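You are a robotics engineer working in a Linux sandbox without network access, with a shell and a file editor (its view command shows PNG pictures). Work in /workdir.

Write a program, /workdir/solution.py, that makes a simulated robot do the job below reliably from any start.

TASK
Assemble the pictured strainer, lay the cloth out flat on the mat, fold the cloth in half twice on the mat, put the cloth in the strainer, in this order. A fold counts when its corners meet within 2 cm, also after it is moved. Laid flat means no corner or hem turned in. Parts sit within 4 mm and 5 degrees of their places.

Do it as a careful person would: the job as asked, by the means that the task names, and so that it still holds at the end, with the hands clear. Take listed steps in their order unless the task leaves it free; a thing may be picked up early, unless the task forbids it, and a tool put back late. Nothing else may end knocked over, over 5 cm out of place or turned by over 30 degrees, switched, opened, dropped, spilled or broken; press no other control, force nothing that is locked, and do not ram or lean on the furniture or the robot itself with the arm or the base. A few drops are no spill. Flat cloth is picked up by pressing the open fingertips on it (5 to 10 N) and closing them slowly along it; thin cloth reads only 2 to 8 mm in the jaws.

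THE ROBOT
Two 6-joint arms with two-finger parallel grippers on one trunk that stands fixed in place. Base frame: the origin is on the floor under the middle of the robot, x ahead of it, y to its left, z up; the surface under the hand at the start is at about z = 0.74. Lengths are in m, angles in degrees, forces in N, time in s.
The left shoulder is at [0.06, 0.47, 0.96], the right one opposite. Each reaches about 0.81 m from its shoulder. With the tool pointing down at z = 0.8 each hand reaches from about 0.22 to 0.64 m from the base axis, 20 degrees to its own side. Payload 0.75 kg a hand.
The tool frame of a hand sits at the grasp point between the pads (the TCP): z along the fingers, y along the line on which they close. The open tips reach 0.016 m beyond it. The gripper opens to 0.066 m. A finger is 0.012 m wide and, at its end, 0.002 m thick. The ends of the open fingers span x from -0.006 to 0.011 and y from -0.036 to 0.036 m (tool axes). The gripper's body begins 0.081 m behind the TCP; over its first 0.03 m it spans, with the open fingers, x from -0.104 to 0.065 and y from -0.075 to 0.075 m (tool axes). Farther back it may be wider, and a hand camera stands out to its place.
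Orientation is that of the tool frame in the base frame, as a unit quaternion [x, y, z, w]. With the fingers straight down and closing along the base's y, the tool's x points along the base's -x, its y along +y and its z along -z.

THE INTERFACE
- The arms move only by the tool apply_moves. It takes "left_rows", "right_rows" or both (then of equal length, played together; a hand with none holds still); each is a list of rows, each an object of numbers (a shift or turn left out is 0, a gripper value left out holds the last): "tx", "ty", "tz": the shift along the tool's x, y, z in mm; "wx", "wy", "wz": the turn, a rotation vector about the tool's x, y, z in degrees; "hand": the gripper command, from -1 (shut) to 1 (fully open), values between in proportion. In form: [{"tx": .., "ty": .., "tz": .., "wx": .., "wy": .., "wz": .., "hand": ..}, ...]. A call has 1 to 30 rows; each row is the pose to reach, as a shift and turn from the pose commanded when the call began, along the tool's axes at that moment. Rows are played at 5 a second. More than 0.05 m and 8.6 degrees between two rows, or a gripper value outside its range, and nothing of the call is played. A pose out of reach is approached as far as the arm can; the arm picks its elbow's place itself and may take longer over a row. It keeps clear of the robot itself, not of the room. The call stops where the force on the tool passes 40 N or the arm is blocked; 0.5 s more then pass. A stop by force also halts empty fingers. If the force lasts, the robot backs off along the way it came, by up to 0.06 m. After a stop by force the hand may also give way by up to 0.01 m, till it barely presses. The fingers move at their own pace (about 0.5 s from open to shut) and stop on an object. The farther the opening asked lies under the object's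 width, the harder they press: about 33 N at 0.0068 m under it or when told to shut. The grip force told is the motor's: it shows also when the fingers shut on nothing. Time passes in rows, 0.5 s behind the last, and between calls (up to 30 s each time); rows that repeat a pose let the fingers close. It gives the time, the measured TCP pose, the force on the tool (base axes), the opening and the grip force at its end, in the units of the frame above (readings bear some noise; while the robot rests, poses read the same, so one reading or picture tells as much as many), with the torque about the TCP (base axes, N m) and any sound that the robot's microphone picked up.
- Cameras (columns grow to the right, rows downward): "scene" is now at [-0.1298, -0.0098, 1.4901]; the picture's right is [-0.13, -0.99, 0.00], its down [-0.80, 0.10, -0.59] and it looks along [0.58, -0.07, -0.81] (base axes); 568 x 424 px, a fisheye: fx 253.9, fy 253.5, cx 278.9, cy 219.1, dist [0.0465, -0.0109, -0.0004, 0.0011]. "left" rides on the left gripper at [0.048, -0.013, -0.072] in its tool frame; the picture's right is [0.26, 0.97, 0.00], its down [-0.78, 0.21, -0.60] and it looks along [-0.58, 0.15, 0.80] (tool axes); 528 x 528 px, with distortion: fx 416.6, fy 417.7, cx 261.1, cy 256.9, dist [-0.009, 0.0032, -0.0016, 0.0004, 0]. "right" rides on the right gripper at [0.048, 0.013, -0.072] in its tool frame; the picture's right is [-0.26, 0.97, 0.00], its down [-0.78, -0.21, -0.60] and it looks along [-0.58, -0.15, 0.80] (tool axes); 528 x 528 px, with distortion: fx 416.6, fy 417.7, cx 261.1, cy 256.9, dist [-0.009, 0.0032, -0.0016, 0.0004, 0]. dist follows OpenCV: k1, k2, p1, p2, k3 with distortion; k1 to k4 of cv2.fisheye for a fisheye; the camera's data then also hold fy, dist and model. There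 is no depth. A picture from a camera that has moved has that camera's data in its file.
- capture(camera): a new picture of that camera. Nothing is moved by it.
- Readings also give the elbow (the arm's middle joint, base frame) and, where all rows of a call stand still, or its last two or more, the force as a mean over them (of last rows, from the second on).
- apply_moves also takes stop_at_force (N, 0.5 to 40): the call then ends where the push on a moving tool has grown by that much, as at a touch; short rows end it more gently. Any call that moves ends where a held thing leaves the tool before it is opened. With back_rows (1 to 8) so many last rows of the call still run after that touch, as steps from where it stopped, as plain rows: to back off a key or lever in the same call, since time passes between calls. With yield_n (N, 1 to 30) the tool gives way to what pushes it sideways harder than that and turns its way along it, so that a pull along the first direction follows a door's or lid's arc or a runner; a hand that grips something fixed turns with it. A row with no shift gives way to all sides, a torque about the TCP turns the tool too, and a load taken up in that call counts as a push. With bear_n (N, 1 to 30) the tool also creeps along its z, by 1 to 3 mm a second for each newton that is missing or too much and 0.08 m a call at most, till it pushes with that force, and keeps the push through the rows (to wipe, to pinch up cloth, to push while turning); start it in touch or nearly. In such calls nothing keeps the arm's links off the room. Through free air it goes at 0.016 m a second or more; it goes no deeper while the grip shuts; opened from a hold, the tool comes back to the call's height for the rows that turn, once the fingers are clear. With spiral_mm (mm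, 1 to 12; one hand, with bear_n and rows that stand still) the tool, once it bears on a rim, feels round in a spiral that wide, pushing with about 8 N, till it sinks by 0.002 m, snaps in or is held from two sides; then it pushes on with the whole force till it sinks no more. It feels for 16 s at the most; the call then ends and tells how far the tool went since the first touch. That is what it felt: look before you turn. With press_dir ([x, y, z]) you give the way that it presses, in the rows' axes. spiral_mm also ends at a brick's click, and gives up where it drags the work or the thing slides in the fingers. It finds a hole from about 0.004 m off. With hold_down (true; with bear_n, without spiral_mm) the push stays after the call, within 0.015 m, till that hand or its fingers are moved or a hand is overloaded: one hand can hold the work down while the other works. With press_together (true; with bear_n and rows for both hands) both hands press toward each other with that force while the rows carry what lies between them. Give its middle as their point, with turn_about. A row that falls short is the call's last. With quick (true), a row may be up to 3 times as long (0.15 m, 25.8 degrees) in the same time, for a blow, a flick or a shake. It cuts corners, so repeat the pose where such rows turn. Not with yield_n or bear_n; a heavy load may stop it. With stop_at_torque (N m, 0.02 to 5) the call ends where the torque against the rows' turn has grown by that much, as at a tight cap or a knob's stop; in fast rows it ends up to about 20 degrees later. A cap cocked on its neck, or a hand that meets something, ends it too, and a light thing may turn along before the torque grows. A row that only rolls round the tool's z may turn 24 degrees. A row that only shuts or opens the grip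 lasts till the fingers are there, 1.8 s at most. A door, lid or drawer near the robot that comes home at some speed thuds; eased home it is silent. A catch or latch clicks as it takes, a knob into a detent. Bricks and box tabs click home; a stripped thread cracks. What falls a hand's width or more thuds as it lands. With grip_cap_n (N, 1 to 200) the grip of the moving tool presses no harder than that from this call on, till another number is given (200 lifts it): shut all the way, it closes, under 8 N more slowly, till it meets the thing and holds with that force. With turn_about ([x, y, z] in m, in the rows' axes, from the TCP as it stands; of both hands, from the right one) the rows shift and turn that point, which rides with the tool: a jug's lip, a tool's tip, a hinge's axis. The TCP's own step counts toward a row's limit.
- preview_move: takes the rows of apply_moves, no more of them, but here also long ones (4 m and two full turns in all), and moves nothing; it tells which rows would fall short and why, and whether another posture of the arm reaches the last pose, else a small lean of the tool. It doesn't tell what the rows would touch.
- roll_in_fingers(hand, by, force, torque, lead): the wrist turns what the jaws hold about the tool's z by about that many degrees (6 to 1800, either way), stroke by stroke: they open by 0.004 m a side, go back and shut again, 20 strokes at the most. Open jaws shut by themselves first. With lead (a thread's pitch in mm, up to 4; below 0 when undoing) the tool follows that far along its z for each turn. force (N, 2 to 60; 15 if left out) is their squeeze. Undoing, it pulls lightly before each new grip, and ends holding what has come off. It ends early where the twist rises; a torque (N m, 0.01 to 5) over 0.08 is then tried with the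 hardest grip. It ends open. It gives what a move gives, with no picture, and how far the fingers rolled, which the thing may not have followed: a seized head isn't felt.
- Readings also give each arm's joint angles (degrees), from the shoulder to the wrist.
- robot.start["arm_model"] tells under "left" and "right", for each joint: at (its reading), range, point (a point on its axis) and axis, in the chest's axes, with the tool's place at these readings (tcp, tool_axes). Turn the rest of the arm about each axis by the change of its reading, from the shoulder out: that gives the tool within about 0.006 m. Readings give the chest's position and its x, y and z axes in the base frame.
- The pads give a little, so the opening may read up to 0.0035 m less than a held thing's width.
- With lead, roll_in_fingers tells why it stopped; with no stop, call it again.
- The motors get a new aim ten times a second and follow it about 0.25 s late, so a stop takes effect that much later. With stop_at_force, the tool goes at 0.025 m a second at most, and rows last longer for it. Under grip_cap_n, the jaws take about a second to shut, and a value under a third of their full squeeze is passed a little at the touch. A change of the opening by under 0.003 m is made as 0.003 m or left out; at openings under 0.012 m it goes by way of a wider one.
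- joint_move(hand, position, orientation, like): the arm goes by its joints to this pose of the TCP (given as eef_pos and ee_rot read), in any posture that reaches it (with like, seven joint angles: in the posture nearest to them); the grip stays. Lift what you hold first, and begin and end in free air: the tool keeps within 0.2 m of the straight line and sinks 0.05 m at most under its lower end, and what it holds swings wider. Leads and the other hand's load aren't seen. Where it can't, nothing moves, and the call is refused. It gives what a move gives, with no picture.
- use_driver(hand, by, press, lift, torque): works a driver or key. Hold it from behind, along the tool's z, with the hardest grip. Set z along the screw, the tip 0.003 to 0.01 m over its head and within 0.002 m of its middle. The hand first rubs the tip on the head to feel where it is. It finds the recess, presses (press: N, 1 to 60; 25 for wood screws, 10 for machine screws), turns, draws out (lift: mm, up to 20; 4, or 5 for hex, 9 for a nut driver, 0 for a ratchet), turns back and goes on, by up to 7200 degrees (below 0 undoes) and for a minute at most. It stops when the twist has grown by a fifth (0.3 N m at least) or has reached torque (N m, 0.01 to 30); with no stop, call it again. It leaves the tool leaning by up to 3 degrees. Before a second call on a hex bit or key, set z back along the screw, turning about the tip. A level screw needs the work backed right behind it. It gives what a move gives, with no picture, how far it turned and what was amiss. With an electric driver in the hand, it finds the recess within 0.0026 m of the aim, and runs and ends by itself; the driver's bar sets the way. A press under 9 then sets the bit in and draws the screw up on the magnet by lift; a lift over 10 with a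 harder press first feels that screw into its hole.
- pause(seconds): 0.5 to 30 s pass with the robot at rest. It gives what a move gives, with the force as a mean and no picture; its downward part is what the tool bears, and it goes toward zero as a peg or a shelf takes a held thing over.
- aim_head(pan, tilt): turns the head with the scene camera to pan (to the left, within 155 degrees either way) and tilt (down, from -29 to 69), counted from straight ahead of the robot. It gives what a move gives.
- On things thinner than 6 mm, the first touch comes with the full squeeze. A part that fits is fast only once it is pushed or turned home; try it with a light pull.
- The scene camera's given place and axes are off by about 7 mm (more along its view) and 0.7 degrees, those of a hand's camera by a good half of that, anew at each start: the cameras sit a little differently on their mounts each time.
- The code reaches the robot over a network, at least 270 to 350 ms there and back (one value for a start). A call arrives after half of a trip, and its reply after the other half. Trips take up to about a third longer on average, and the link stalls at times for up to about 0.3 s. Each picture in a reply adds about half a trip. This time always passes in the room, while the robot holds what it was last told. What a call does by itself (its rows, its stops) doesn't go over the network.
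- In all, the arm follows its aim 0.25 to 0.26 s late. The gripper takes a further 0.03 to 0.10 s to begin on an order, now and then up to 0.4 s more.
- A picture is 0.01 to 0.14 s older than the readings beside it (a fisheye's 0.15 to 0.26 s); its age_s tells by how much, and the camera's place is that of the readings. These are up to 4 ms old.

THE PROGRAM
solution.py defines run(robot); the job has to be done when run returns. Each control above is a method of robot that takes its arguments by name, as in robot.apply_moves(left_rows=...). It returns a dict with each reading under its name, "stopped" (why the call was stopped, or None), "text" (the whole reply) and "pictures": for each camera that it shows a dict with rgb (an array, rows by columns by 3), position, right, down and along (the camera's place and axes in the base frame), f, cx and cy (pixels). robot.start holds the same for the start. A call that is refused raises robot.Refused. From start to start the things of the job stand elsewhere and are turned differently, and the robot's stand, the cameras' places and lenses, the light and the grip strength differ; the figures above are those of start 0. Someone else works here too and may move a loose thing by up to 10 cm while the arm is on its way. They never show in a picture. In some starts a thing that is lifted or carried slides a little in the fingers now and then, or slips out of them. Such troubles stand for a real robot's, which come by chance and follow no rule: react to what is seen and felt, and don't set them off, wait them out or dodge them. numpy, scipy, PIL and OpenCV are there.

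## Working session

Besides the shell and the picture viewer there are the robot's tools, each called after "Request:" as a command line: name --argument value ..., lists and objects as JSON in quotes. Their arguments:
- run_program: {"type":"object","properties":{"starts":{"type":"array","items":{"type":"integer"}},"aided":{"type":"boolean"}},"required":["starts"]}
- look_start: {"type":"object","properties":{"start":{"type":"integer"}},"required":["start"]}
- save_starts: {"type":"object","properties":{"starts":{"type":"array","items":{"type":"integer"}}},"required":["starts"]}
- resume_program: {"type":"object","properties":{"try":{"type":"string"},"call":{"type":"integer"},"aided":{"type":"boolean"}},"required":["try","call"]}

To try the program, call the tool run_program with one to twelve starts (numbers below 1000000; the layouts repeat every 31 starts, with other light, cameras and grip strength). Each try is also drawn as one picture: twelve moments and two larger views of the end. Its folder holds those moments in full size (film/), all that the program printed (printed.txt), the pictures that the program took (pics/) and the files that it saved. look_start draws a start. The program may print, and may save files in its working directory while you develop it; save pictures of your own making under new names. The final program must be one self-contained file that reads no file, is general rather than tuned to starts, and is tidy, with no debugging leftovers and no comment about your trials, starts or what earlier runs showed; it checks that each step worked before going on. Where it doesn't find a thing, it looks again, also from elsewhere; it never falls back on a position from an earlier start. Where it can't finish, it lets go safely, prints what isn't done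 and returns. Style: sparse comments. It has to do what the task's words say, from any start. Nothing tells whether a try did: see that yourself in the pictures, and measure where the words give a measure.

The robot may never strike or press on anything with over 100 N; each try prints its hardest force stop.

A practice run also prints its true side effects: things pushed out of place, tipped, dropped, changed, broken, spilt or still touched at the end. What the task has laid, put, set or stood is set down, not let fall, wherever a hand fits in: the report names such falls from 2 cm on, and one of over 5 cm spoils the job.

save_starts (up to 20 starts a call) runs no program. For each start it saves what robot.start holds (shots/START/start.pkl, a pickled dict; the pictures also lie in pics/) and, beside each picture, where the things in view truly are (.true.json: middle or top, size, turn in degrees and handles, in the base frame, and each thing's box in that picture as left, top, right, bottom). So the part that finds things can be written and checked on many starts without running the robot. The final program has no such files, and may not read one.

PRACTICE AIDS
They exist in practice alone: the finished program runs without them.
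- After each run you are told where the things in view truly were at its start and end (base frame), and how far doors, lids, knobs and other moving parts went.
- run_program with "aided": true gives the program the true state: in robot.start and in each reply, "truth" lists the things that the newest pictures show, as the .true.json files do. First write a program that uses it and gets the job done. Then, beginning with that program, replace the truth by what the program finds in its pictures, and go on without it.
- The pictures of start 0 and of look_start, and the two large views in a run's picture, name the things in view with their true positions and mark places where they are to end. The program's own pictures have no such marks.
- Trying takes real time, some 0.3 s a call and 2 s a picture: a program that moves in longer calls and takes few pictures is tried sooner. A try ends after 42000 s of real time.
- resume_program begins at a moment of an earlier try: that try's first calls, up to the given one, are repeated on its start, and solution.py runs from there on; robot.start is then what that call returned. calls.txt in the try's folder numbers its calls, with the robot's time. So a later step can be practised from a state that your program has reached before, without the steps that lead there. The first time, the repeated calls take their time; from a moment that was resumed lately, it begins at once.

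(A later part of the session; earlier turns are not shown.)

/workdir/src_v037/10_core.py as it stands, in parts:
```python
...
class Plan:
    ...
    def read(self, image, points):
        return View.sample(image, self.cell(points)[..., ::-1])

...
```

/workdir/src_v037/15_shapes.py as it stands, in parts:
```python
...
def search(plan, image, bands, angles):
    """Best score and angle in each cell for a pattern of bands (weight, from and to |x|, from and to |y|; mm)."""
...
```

```bash
cd /workdir && for f in runs/027_start{0,1,4,5,7,8,9} runs/032_start{10,6,8} runs/033_start{0,4}; do echo == $f; grep -E "Z (before|gathered|hung|released|laid|S )" $f/dbg.txt | sed -E "s/f-tip \[[^]]*\]//; s/ f \[[^]]*\]//" | awk '{$1="";$2="";print}' | cut -c1-150; done | head -130
```

```text
== runs/027_start0
  p23] Z before held [0, -7, 2] free [5, -9, 14] h-f [-6, 269, -3] h-tip [32, 189, -284] most 277 [65.8, 66.0]
  p23] Z gathered held [0, 3, 8] free [5, -9, 13] h-f [-2, 235, 2] h-tip [-12, 3, 4] most 241 [3.1, 6.2]
  p24] Z hung held [-2, -3, 0] free [17, -4, 1] h-f [2, -26, 246] h-tip [0, -12, 0] most 248 [2.9, 3.6]
  p26] Z laid held [-1, -3, 1] free [-2, -13, -13] h-f [26, -19, 4] h-tip [1, -12, -1] most 36 [2.9, 3.6]
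  p27] Z released held [1, -3, 2] free [0, -11, -10] h-f [10, -22, 2] h-tip [6, 9, -117] most 31 [45.8, 45.8]
  p29] Z S before held [1, -3, 2] free [0, -11, -10] h-f [10, -22, 2] h-tip [5, 190, -140] most 31 [65.8, 65.8]
  p29] Z S gathered held [1, -2, 1] free [-2, -1, -16] h-f [20, -14, -2] h-tip [8, -11, 8] most 26 [65.8, 6.2]
  p30] Z S hung held [1, -3, 1] free [4, 13, -12] h-f [20, -15, -2] h-tip [7, -13, 3] most 30 [65.8, 4.7]
  p31] Z S laid held [2, -2, 2] free [0, 4, -18] h-f [20, -15, 1] h-tip [8, -10, 9] most 29 [65.8, 4.7]
  p31] Z S released held [1, -4, 0] free [5, 17, -13] h-f [16, -28, -6] h-tip [5, -15, -123] most 41 [65.8, 59.8]
== runs/027_start1
  p26] Z before held [2, -5, 12] free [0, -5, 2] h-f [6, -270, 5] h-tip [4, -157, -286] most 275 [65.9, 65.9]
  p26] Z gathered held [0, 1, 26] free [0, -4, 2] h-f [17, -224, 11] h-tip [-5, -1, 6] most 227 [2.6, 8.5]
  p27] Z hung held [-5, -9, 26] free [5, -12, 3] h-f [-3, -12, 258] h-tip [-2, 2, 7] most 273 [2.6, 2.6]
  p29] Z laid held [0, -8, 27] free [2, -2, -1] h-f [35, -24, 22] h-tip [0, 2, 8] most 57 [2.6, 2.6]
  p30] Z released held [-11, -2, 20] free [2, -1, -2] h-f [22, -18, 10] h-tip [11, -15, -110] most 34 [46.2, 45.9]
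  p32] Z S before held [-11, -2, 20] free [2, -1, -2] h-f [22, -18, 10] h-tip [13, 203, -123] most 34 [65.9, 65.9]
  p32] Z S gathered held [9, 0, 22] free [-3, 2, -1] h-f [16, 3, 24] h-tip [10, 8, 21] most 41 [65.9, 4.8]
  p33] Z S hung held [9, -2, 22] free [-7, -1, -10] h-f [16, 4, 31] h-tip [11, 7, 22] most 52 [65.9, 4.8]
  p34] Z S laid held [9, 0, 22] free [-8, -2, -8] h-f [16, 6, 29] h-tip [10, 8, 21] most 51 [65.9, 4.8]
  p34] Z S released held [1, -3, 20] free [4, -4, -1] h-f [18, -12, 20] h-tip [-15, 27, -102] most 38 [65.9, 59.9]
== runs/027_start4
  p18] Z before held [2, 7, 13] free [1, 5, 4] h-f [3, -275, 2] h-tip [40, -192, -276] most 281 [65.9, 65.8]
  p18] Z gathered held [4, 6, 23] free [0, 4, 5] h-f [8, -238, 11] h-tip [-13, 0, 12] most 243 [8.1, 6.9]
  p19] Z hung held [-2, -6, 21] free [17, 16, 14] h-f [-4, 17, 270] h-tip [-2, 12, 13] most 287 [2.4, 3.8]
  p21] Z laid held [2, -5, 22] free [12, 35, 0] h-f [44, 14, 23] h-tip [0, 14, 13] most 67 [2.4, 3.8]
  p22] Z released held [3, -1, 16] free [12, 34, 0] h-f [16, 13, 11] h-tip [-7, -6, -111] most 42 [45.8, 45.9]
== runs/027_start5
  p22] Z before held [-4, -11, 0] free [-1, -6, 12] h-f [3, 272, -2] h-tip [30, 192, -288] most 281 [65.9, 65.9]
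  p22] Z gathered held [-1, -2, 25] free [0, -6, 11] h-f [15, 236, 7] h-tip [-12, 2, 7] most 240 [9.0, 2.9]
  p23] Z hung held [-2, 5, 24] free [24, -14, 3] h-f [4, -8, 258] h-tip [-1, -10, 9] most 272 [3.8, 2.9]
  p25] Z laid held [-2, 4, 25] free [6, -16, -5] h-f [23, 9, 15] h-tip [0, -10, 8] most 40 [3.8, 2.9]
  p26] Z released held [-19, 3, 13] free [6, -14, -3] h-f [10, 6, 7] h-tip [20, 4, -108] most 23 [45.8, 45.8]
  p28] Z S before held [-19, 3, 13] free [6, -14, -3] h-f [10, 6, 7] h-tip [32, -16, -231] most 23 [65.9, 65.9]
  p28] Z S gathered held [-2, -4, 39] free [16, -23, 13] h-f [8, 2, 23] h-tip [5, -6, 27] most 52 [65.9, 4.5]
  p29] Z S hung held [-14, -22, 30] free [-17, -75, -172] h-f [15, 11, 112] h-tip [-3, -20, 18] most 216 [65.9, 4.2]
  p30] Z S laid held [-3, -3, 40] free [42, -74, 2] h-f [-6, 27, 32] h-tip [4, -6, 27] most 85 [65.9, 4.2]
  p30] Z S released held [-13, -7, 17] free [68, -58, 5] h-f [-22, 8, 7] h-tip [-24, -32, -112] most 89 [65.9, 60.2]
== runs/027_start7
  p21] Z before held [1, 6, 1] free [4, 4, 12] h-f [3, 273, -4] h-tip [39, 192, -285] most 278 [66.0, 65.9]
  p21] Z gathered held [5, -9, -7] free [5, 5, 12] h-f [7, 245, -2] h-tip [-16, 6, 0] most 252 [3.3, 2.1]
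  p22] Z hung held [59, -124, 43] free [-3, -21, 16] h-f [-38, 30, 232] h-tip [-31, 49, -25] most 264 [3.2, 2.0]
  p24] Z laid held [-55, -142, -1] free [14, -31, 0] h-f [56, 30, 12] h-tip [26, 58, -3] most 152 [3.2, 2.0]
  p25] Z released held [-78, -140, -13] free [14, -32, 0] h-f [46, 32, 6] h-tip [50, 79, -118] most 160 [46.2, 45.9]
== runs/027_start8
  p22] Z before held [-1, 4, 2] free [1, 4, 2] h-f [0, 274, 2] h-tip [10, 137, -288] most 278 [65.9, 65.9]
  p22] Z gathered held [-2, 0, 2] free [1, 4, 3] h-f [4, 241, -2] h-tip [-15, 4, -5] most 243 [7.8, 7.3]
  p23] Z hung held [23, -109, 62] free [1, -27, 17] h-f [-27, 33, 224] h-tip [-13, 39, -33] most 265 [3.8, 2.2]
  p25] Z laid held [-44, -81, 9] free [21, -35, 0] h-f [70, 14, 6] h-tip [20, 24, -5] most 109 [3.8, 2.2]
  p26] Z released held [-56, -83, -1] free [22, -35, 1] h-f [65, 13, 1] h-tip [37, 43, -120] most 110 [46.2, 45.6]
== runs/027_start9
  p21] Z before held [-2, -10, 5] free [7, 2, 10] h-f [-142, -233, -2] h-tip [52, -213, -216] most 280 [66.0, 65.7]
  p21] Z gathered held [3, -3, -20] free [8, 2, 10] h-f [-120, -214, 10] h-tip [-6, 5, 10] most 248 [3.0, 8.7]
  p22] Z hung held [3, -2, -20] free [19, 7, 0] h-f [-6, -3, 261] h-tip [-2, 9, 9] most 271 [3.0, 3.9]
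  p24] Z laid held [1, -2, -19] free [-3, 5, -11] h-f [22, -8, 23] h-tip [0, 8, 10] most 45 [3.0, 4.2]
  p25] Z released held [4, -19, -8] free [0, 4, -6] h-f [7, -7, 17] h-tip [8, -14, -103] most 26 [45.9, 46.2]
  p27] Z S before held [4, -19, -8] free [0, 4, -6] h-f [7, -7, 17] h-tip [13, 204, -116] most 26 [66.0, 66.0]
  p27] Z S gathered held [-6, -9, 12] free [3, 11, -1] h-f [2, -11, 14] h-tip [-6, -5, 14] most 29 [66.0, 6.0]
  p28] Z S hung held [-7, -8, 13] free [13, 12, -12] h-f [-3, -12, 22] h-tip [-6, -4, 14] most 43 [66.0, 4.5]
  p29] Z S laid held [-7, -8, 12] free [12, 13, -10] h-f [-1, -12, 22] h-tip [-5, -5, 14] most 41 [66.0, 4.5]
  p29] Z S released held [1, -14, 13] free [-2, 22, -2] h-f [-4, 2, 8] h-tip [-40, 29, -114] most 22 [66.0, 60.3]
  p31] Z S before held [1, -14, 13] free [-2, 22, -2] h-f [-4, 2, 8] h-tip [45, 131, -201] most 22 [66.0, 66.0]
  p31] Z S gathered held [-8, -5, -23] free [0, 0, -17] h-f [0, 4, 28] h-tip [-28, 10, 31] most 48 [66.0, 6.6]
  p32] Z S hung held [-11, -3, -20] free [-1, 2, -20] h-f [0, 4, 29] h-tip [-27, 3, 35] most 49 [66.0, 3.9]
  p33] Z S laid held [-11, -4, -21] free [-1, 2, -21] h-f [0, 3, 30] h-tip [-27, 3, 36] most 51 [66.0, 3.9]
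  p33] Z S released held [-7, -12, 5] free [5, 6, -7] h-f [0, 17, 6] h-tip [-29, 21, -106] most 26 [66.0, 55.5]
  p35] Z S before held [-7, -12, 5] free [5, 6, -7] h-f [0, 17, 6] h-tip [35, 166, -199] most 26 [66.0, 66.0]
  p35] Z S gathered held [0, 3, -5] free [0, 2, -2] h-f [-2, 2, 26] h-tip [-13, 17, 25] most 30 [66.0, 6.6]
  p36] Z S hung held [0, 2, -4] free [0, 1, -3] h-f [-5, 2, 26] h-tip [-16, 16, 24] most 30 [66.0, 6.6]
  p37] Z S laid held [0, 2, -4] free [0, 0, -4] h-f [-4, 4, 27] h-tip [-15, 17, 24] most 31 [66.0, 6.6]
  p37] Z S released held [-2, 0, -7] free [-1, 1, -4] h-f [-9, 16, 14] h-tip [-18, 26, -103] most 26 [66.0, 50.4]
  p39] Z S before held [-2, 0, -7] free [-1, 1, -4] h-f [-9, 16, 14] h-tip [32, 163, -193] most 26 [66.0, 66.0]
  p39] Z S gathered held [-4, -4, -1] free [-3, -2, -16] h-f [5, 6, -8] h-tip [-4, -2, -3] most 18 [66.0, 5.7]
  p40] Z S hung held [-4, -4, -1] free [-3, -2, -16] h-f [5, 7, -8] h-tip [-4, -2, -2] most 18 [66.0, 5.1]
  p41] Z S laid held [-3, -4, 0] free [-3, -2, -16] h-f [5, 7, -9] h-tip [-4, -2, -2] most 19 [66.0, 5.1]
  p41] Z S released held [-3, -5, 0] free [-5, -21, -10] h-f [-5, 37, -5] h-tip [-2, 17, -123] most 50 [66.0, 59.7]
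== runs/032_start10
  p20] Z before held [-2, 1, 2] free [-6, 4, 7] h-f [-271, -10, -10] h-tip [-26, -15, -279] z [4, 11, -1, -3] most 275 [65.5, 66.1]
  p31] Z laid held [-4, 6, -1] free [-7, 2, 10] h-f [2, -5, 22] h-tip [19, 12, 13] z [3, 13, 29, 30] most 27 [2.8, 2.4]
  p33] Z released held [-6, 3, -1] free [-6, 4, 7] h-f [7, 4, 6] h-tip [26, -15, -113] z [3, 10, 12, 13] most 13 [16.4, 16.1]
  p35] Z S before held [-6, 3, -1] free [-6, 4, 7] h-f [7, 4, 6] h-tip [273, 210, -178] z [3, 10, 12, 13] most 13 [65.8, 66.1]
  p35] Z S gathered held [-2, 1, -19] free [3, 1, 1] h-f [2, 1, 10] h-tip [0, 1, 5] z [1, 2, 2, 21] most 20 [65.8, 3.2]
  p36] Z S hung held [-5, 13, -13] free [4, -14, -10] h-f [-36, -16, 206] h-tip [-1, -3, 2] z [26, 16, 221, 234] most 221 [65.8, 2.8]
  p37] Z S laid held [-7, 9, -16] free [24, -34, -6] h-f [111, -196, 11] h-tip [1, -2, 4] z [9, 3, 9, 25] most 252 [65.8, 2.8]
  p37] Z S released held [2, 4, 0] free [26, -36, -6] h-f [113, -209, -5] h-tip [3, -12, -123] z [9, 3, 1, 1] most 261 [65.8, 49.7]
== runs/032_start6
  p21] Z before held [-14, -14, 1] free [-10, 10, 4] h-f [-273, 5, 0] h-tip [13, -69, -233] z [4, 8, 7, 6] most 285 [65.8, 65.6]
  p32] Z laid held [16, -5, -4] free [-10, 9, 4] h-f [-17, -19, 10] h-tip [6, -1, 0] z [5, 9, 15, 19] most 35 [2.7, 2.7]
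  p34] Z released held [15, -9, 3] free [-11, 10, 4] h-f [-13, -7, 6] h-tip [12, -22, -116] z [2, 6, 11, 8] most 26 [16.5, 15.7]
  p38] Z S before held [15, -9, 3] free [-11, 10, 4] h-f [-13, -7, 6] h-tip [240, 200, -301] z [2, 6, 11, 8] most 26 [65.9, 66.0]
  p38] Z S gathered held [7, -1, 3] free [-5, -6, 15] h-f [-4, -8, 10] h-tip [7, 8, 19] z [6, 21, 25, 22] most 22 [65.9, 5.4]
  p39] Z S hung held [-1, -6, 3] free [-1, 0, 16] h-f [-3, -2, 14] h-tip [11, -12, 14] z [218, 234, 241, 238] most 23 [65.9, 5.0]
  p40] Z S laid held [-1, -5, 3] free [1, 2, 16] h-f [-2, 0, 14] h-tip [12, -10, 15] z [5, 21, 29, 26] most 24 [65.9, 5.0]
  p40] Z S released held [-4, -13, 6] free [3, 9, 7] h-f [-2, 4, 8] h-tip [14, -9, -111] z [1, 8, 15, 9] most 17 [65.9, 50.0]
  p42] Z S before held [-4, -13, 6] free [3, 9, 7] h-f [-2, 4, 8] h-tip [166, -1, -213] z [1, 8, 15, 9] most 17 [65.9, 66.0]
== runs/032_start8
  p12] Z before held [-4, -2, 10] free [-9, 4, 14] h-f [-274, 1, -6] h-tip [20, -80, -221] z [1, 15, 7, -3] most 280 [65.9, 65.9]
  p23] Z laid held [-3, 7, 1] free [-8, 3, 14] h-f [6, -11, 16] h-tip [20, 7, 7] z [1, 15, 25, 24] most 26 [2.4, 2.2]
  p25] Z released held [-1, 1, -10] free [-7, 6, 1] h-f [10, -6, 4] h-tip [22, -24, -120] z [1, 2, 1, 11] most 19 [16.2, 16.2]
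  p27] Z S before held [-1, 1, -10] free [-7, 6, 1] h-f [10, -6, 4] h-tip [236, 130, -220] z [1, 2, 1, 11] most 19 [65.9, 65.9]
  p27] Z S gathered held [8, 3, -12] free [2, 0, 8] h-f [5, -8, 16] h-tip [13, 6, 16] z [4, 12, 18, 30] most 27 [65.9, 4.1]
  p28] Z S hung held [-3, -4, -13] free [-5, -1, 185] h-f [0, -12, 115] h-tip [6, -17, 5] z [23, 208, 224, 237] most 214 [65.9, 3.8]
  p29] Z S laid held [-4, -6, -11] free [156, -36, -6] h-f [83, -22, 16] h-tip [6, -16, 7] z [7, 1, 14, 25] most 167 [65.9, 3.8]
  p29] Z S released held [-1, -2, -11] free [150, -32, -6] h-f [89, -27, 12] h-tip [8, -20, -105] z [7, 1, 11, 22] most 170 [65.9, 50.2]
== runs/033_start0
  p24] Z before held [8, 6, 1] free [11, 0, 2] h-f [-270, 4, -6] h-tip [-18, -11, -280] z [3, 5, -1, -2] most 280 [65.8, 65.8]
  p26] Z laid held [-17, 8, 3] free [11, 0, 2] h-f [-10, -7, 24] h-tip [4, 14, 13] z [4, 6, 31, 28] most 34 [3.1, 2.3]
  p28] Z released held [-3, 5, -2] free [11, -1, 4] h-f [-8, 2, 11] h-tip [-3, -17, -108] z [1, 5, 13, 15] most 17 [15.9, 16.4]
  p36] Z S before held [1, -4, -2] free [-10, 1, 2] h-f [10, -2, 11] h-tip [-67, 475, -210] z [-2, 0, 9, 11] most 19 [65.8, 65.8]
  p38] Z S hung held [0, -1, -1] free [-14, -10, 15] h-f [11, -8, 12] h-tip [3, -14, 20] z [230, 245, 249, 250] most 24 [65.8, 3.4]
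  p39] Z S laid held [0, -1, -2] free [-14, -6, 17] h-f [10, -6, 14] h-tip [2, -9, 23] z [18, 35, 39, 41] most 24 [65.8, 3.4]
  p40] Z released held [0, -2, -1] free [-12, -5, 9] h-f [12, -8, 10] h-tip [-2, 1, -111] z [1, 10, 15, 16] most 19 [65.8, 15.9]
  p46] Z S before held [-1, -2, -1] free [-9, -2, 5] h-f [13, -5, 11] h-tip [-64, 475, -210] z [-3, 2, 10, 11] most 20 [65.8, 66.0]
  p48] Z S hung held [-2, -1, -1] free [-13, -9, 14] h-f [14, -7, 10] h-tip [9, -15, 20] z [232, 246, 249, 250] most 22 [65.8, 3.9]
  p49] Z S laid held [-2, -1, 0] free [-13, -5, 14] h-f [14, -5, 12] h-tip [9, -10, 23] z [21, 35, 40, 40] most 22 [65.8, 3.9]
  p50] Z released held [-2, -1, -2] free [-8, 1, 6] h-f [17, -5, 7] h-tip [1, 1, -115] z [1, 7, 10, 12] most 23 [65.8, 15.6]
  p54] Z S before held [-3, -1, -2] free [-7, 7, 7] h-f [5, -15, 8] h-tip [-8, 77, -224] z [-3, 4, 8, 10] most 21 [65.8, 66.0]
  p54] Z S gathered held [-5, 2, 0] free [-5, 0, 2] h-f [10, -13, 1] h-tip [-12, -8, -1] z [1, 3, 3, 3] most 20 [65.8, 4.7]
  p55] Z S hung held [-4, 8, -17] free [-12, -2, 0] h-f [58, 68, 148] h-tip [-1, -7, -22] z [1, 1, 140, 157] most 181 [65.8, 4.4]
  p56] Z S laid held [-6, -9, -1] free [-12, -3, 0] h-f [-48, -46, 2] h-tip [-5, -20, -7] z [1, 1, 2, 3] most 77 [65.8, 4.4]
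  p56] Z S released held [2, -7, -2] free [-12, -2, 0] h-f [-48, -77, 1] h-tip [-5, -50, -122] z [1, 1, 1, 3] most 96 [65.8, 60.3]
== runs/033_start4
  p16] Z before held [4, 3, 6] free [3, 2, 6] h-f [-274, -17, 5] h-tip [-4, -34, -250] z [3, 9, 14, 8] most 277 [65.7, 65.9]
  p18] Z laid held [-13, 8, 2] free [4, 2, 7] h-f [-12, -1, 26] h-tip [14, 18, 16] z [3, 10, 33, 31] most 34 [3.4, 2.4]
  p20] Z released held [-4, 5, -2] free [3, 1, 7] h-f [-10, 7, -4] h-tip [10, -12, -121] z [2, 9, 1, 3] most 18 [16.0, 16.2]
  p30] Z S before held [3, -5, -2] free [-4, -1, 5] h-f [12, -7, -2] h-tip [38, 67, -190] z [-1, 4, -1, 1] most 19 [65.9, 65.7]
  p32] Z S hung held [-2, 0, -2] free [2, -2, 2] h-f [8, -10, 10] h-tip [9, -25, 17] z [236, 238, 246, 248] most 19 [65.9, 3.1]
  p33] Z S laid held [-1, 0, -2] free [3, 1, 1] h-f [8, -3, 14] h-tip [7, -10, 27] z [30, 31, 43, 45] most 18 [65.9, 2.9]
  p34] Z released held [-2, -2, -3] free [1, 2, 2] h-f [10, -9, 0] h-tip [4, -1, -122] z [1, 3, 1, 4] most 14 [65.9, 15.8]
```

```bash
cd /workdir && for f in runs/03[4-7]_start*; do grep -E "Z (seen|under|clamped|laid|opened|left|released)|clamp (left|right)" $f/dbg.txt | python3 -c "
import sys,re,numpy as np
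L=sys.stdin.read().split('\n'); seen=None; n=0; out=''
g=lambda k,x:np.array(eval(re.search(k+r' (\[.*?\])',x)[1]))
F=lambda l:g(' h',l)-g('h-f',l)[:2]
for l in L:
    if 'Z seen' in l and 'most' in l: seen=l; n=0; out=''
    elif ' clamp ' in l: n+=1
    elif seen and n==2 and 'most' in l:
        t=l.split()[4]
        if t in('clamped','laid','released'): out+=' | %s f%s'%(t[:3],(F(l)-F(seen)).tolist())
        if t in('laid','opened','left','released'): out+=' %s'%g('h-f',l).tolist()
        if t=='released': print('$f'[5:],out.replace(', ',','),'held',g('held',l).tolist())
"; done; ls -la state/ | head -30; ls runs/037_start4
```

```text
034_start15  | cla f[-3,2] | lai f[1,0] [6,-17,17] [6,-10,15] [8,-8,4] | rel f[2,0] [8,-8,4] held [-7, 3, 3]
034_start2  | cla f[0,0] | lai f[6,-1] [-10,-12,26] [-8,-10,24] [-8,1,12] | rel f[7,-1] [-8,1,12] held [11, 16, -18]
036_start1  | cla f[-2,0] | lai f[5,-3] [-1,-17,18] [4,-14,16] [4,-7,16] | rel f[9,-5] [4,-7,16] held [5, 8, -11]
036_start11  | cla f[-1,0] | lai f[6,0] [-2,-18,18] [5,-18,10] [7,-16,7] | rel f[7,-1] [7,-16,7] held [6, 24, -12]
036_start2  | cla f[0,1] | lai f[6,0] [-4,-18,23] [5,-15,13] [7,-9,13] | rel f[7,-1] [7,-9,13] held [-1, 22, -13]
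036_start3  | cla f[-2,2] | lai f[6,0] [-5,-17,22] [0,-13,22] [-1,-2,21] | rel f[6,1] [-1,-2,21] held [6, 18, -11]
036_start5  | cla f[-4,0] | lai f[3,-1] [-10,-21,22] [-5,-21,19] [-5,-11,16] | rel f[4,-1] [-5,-11,16] held [4, 10, -17]
036_start6  | cla f[-2,2] | lai f[4,1] [-1,-17,22] [1,-18,25] [1,2,18] | rel f[5,1] [1,2,18] held [3, 12, -3]
037_start0  | cla f[-1,-1] | lai f[-2,-6] [-15,15,11] [-13,17,13] [-10,-1,12] | rel f[-2,-10] [-8,4,11] held [7, -25, -18]
037_start13  | cla f[-2,0] | lai f[6,0] [-15,12,13] [-13,14,20] [-9,4,13] | rel f[7,0] [-9,4,13] held [2, -16, -8]
037_start15  | cla f[0,0] | lai f[0,1] [-45,57,0] [-52,57,8] [-49,52,4] | rel f[0,0] [-49,52,4] held [-75, 69, -14]
037_start4  | cla f[-2,0] | lai f[0,-4] [-15,8,16] [-7,8,16] [-3,7,12] | rel f[0,-6] [-3,7,12] held [-3, -5, -6]
037_start7  | cla f[0,1] | lai f[3,-1] [-9,2,20] [-15,4,27] [-10,0,15] | rel f[7,-6] [-10,0,15] held [1, -9, -2]
total 6632
drwxr-xr-x  2 agent agent   4096 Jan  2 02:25 .
drwxr-xr-x 27 agent agent   4096 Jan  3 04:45 ..
-rw-r--r--  1 agent agent 563717 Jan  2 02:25 0.pkl
-rw-r--r--  1 agent agent 564169 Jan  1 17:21 1.pkl
-rw-r--r--  1 agent agent 563563 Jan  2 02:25 10.pkl
-rw-r--r--  1 agent agent 564169 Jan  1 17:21 11.pkl
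-rw-r--r--  1 agent agent 564169 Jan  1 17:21 2.pkl
-rw-r--r--  1 agent agent 564169 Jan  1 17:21 3.pkl
-rw-r--r--  1 agent agent 564169 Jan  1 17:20 4.pkl
-rw-r--r--  1 agent agent 563717 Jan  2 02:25 5.pkl
-rw-r--r--  1 agent agent 564169 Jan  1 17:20 6.pkl
-rw-r--r--  1 agent agent 564169 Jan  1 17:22 7.pkl
-rw-r--r--  1 agent agent 564169 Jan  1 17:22 8.pkl
-rw-r--r--  1 agent agent 564150 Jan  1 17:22 9.pkl
calls.txt
dbg.txt
film
film.png
log.pkl
pics
printed.txt
solution.py
state.pkl
```

```bash
cd /workdir && cat src/10_core.py | sed -n 1,110p; cat exp/e13.py | head -60
```

```text
"""Assemble the strainer, lay the cloth flat, fold it twice and put it in the strainer."""
import collections
import contextlib
import functools
import itertools

import cv2
import numpy as np
from scipy.ndimage import map_coordinates, maximum_filter1d
from scipy.spatial.transform import Rotation

TABLE = 0.74
MAT_TOP = TABLE + 0.004
UP = np.array([0.0, 0.0, 1.0])


class Failed(Exception):
    """A step that could not be completed."""


# ---------------------------------------------------------------- geometry

def unit(v):
    v = np.asarray(v, float)
    return v / np.maximum(np.linalg.norm(v, axis=-1, keepdims=True), 1e-12)


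def norm(v):
    return np.linalg.norm(v, axis=-1)


def turn(rotvec):
    return cv2.Rodrigues(np.asarray(rotvec, float))[0]


def rotvec(R):
    return Rotation.from_matrix(R).as_rotvec()


def spin(degrees):
    return turn(UP * np.radians(degrees))


def heading(v):
    return np.degrees(np.arctan2(v[1], v[0]))


def toward(degrees):
    return spin(degrees)[:, 0]


def wrap(degrees, period=360):
    return (degrees + period / 2) % period - period / 2


def at(p, z):
    return np.array([p[0], p[1], z], float)


def pose(p, R=np.eye(3)):
    T = np.eye(4)
    T[:3, :3], T[:3, 3] = R, p
    return T


def apply(T, points):
    return np.asarray(points, float) @ T[:3, :3].T + T[:3, 3]


def inverse(T):
    return pose(-T[:3, :3].T @ T[:3, 3], T[:3, :3].T)


def shifted(T, v):
    return pose(T[:3, 3] + v, T[:3, :3])


def backed(T, distance):
    return shifted(T, -T[:3, 2] * distance)


def nudged(T, x):
    """T shifted by x[:3] and turned about its own origin by x[3:], in base axes."""
    return pose(T[:3, 3] + x[:3], turn(x[3:]) @ T[:3, :3])


def difference(A, B):
    """The nudge that takes B to A."""
    return np.r_[A[:3, 3] - B[:3, 3], rotvec(A[:3, :3] @ B[:3, :3].T)]


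def orthonormal(M):
    U, _, V = np.linalg.svd(np.asarray(M, float))
    return U @ V


def tool_down(yaw, lean=0.0, lean_heading=None):
    """Fingers down, the hand camera looking along yaw; the tips then swung by lean toward lean_heading."""
    axis = np.cross(toward(yaw if lean_heading is None else lean_heading), UP)
    return turn(axis * np.radians(lean)) @ spin(yaw) @ np.diag([-1.0, 1.0, -1.0])


def least_squares(residuals, x, scale=1.0, steps=5):
    """Gauss-Newton with Cauchy weights; x is in units of its prior spread about zero."""
    x = np.array(x, float)
    for _ in range(steps):
        r = residuals(x)
        J = np.stack([(residuals(x + 1e-3 * e) - r) / 1e-3 for e in np.eye(len(x))], 1)
        w = 1 / (1 + (r / scale) ** 2)
        x -= np.linalg.solve(J.T @ (J * w[:, None]) + np.eye(len(x)), J.T @ (w * r) + x)


def clear_sieve(rig, mat):
    work = Assembly(rig, mat)
    for _ in range(2):
        t = truth('strain sieve')[0]
        sieve = pose(at(apply(mat, np.array(t['top']) - truth('mat')[0]['top']), TABLE), spin(wrap(t['yaw'], 90)))
        held = work.take_sieve(rig.left, sieve, 180)
        if held is not None:
            place = pose([0.37, 0.545, TABLE], sieve[:3, :3])
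            rig.move(rig.left, *(T @ inverse(held) for T in (shifted(sieve, UP * 0.01), shifted(place, UP * 0.01), place)), step=0.03)
            work.let_go(rig.left, 0.026)
            return
        rig.look(rig.left)


def cloth_trials(robot, rig, mat, sieve, s, limit):
    work = Laundry(rig, mat, sieve)
    sight = None
    DBG.update(limit=limit, hems=s)

    def attempt(step, *a):
        if DBG['t'] > limit + 300:
            raise Overtime
        try:
            done = step(sight, *a)
        except Failed as e:
            dbg('TROUBLE', e); done = False
        if rig.holding:
            work.put_down()
        return done

    def report(tag, done, radius):
        sight = work.find(work.folded, radius if done else 0.19)
        q, sides, stray = sight.rectangle()
        dbg_cloth(tag, work, DBG['pairs'] or []); dbg('shape', done, sight.area, np.round(sides * 1000), stray)
        return sight

    for t in range(6):
        k = s + 5 * t
        VARIANT.update(variant(k))
        dbg('VARIANT', s, t, VARIANT)
        sight = work.spread(sight)
        dbg_cloth('FLAT', work)
        for n in range(4):
            quad = sight.quad()
            lengths = norm(quad[:2] - quad[2:])
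            if n and abs(lengths[0] - lengths[1]) < 0.006:
                break
            for corners in np.argsort(-lengths)[1 if n else 0:]:
                attempt(work.square_up, corners)
            sight = work.find(sight.middle)
            dbg_cloth('SQUARED', work); work.lies_flat(sight)
        done = attempt(work.fold_once)
        sight = report('FOLD1', done, 0.17)
        if done and sight.area < 0.62:
            done = attempt(work.fold_again)
            sight = report('FOLD2', done, 0.14)
            if done and sight.area < 0.36:
                attempt(work.pat, 3)
```

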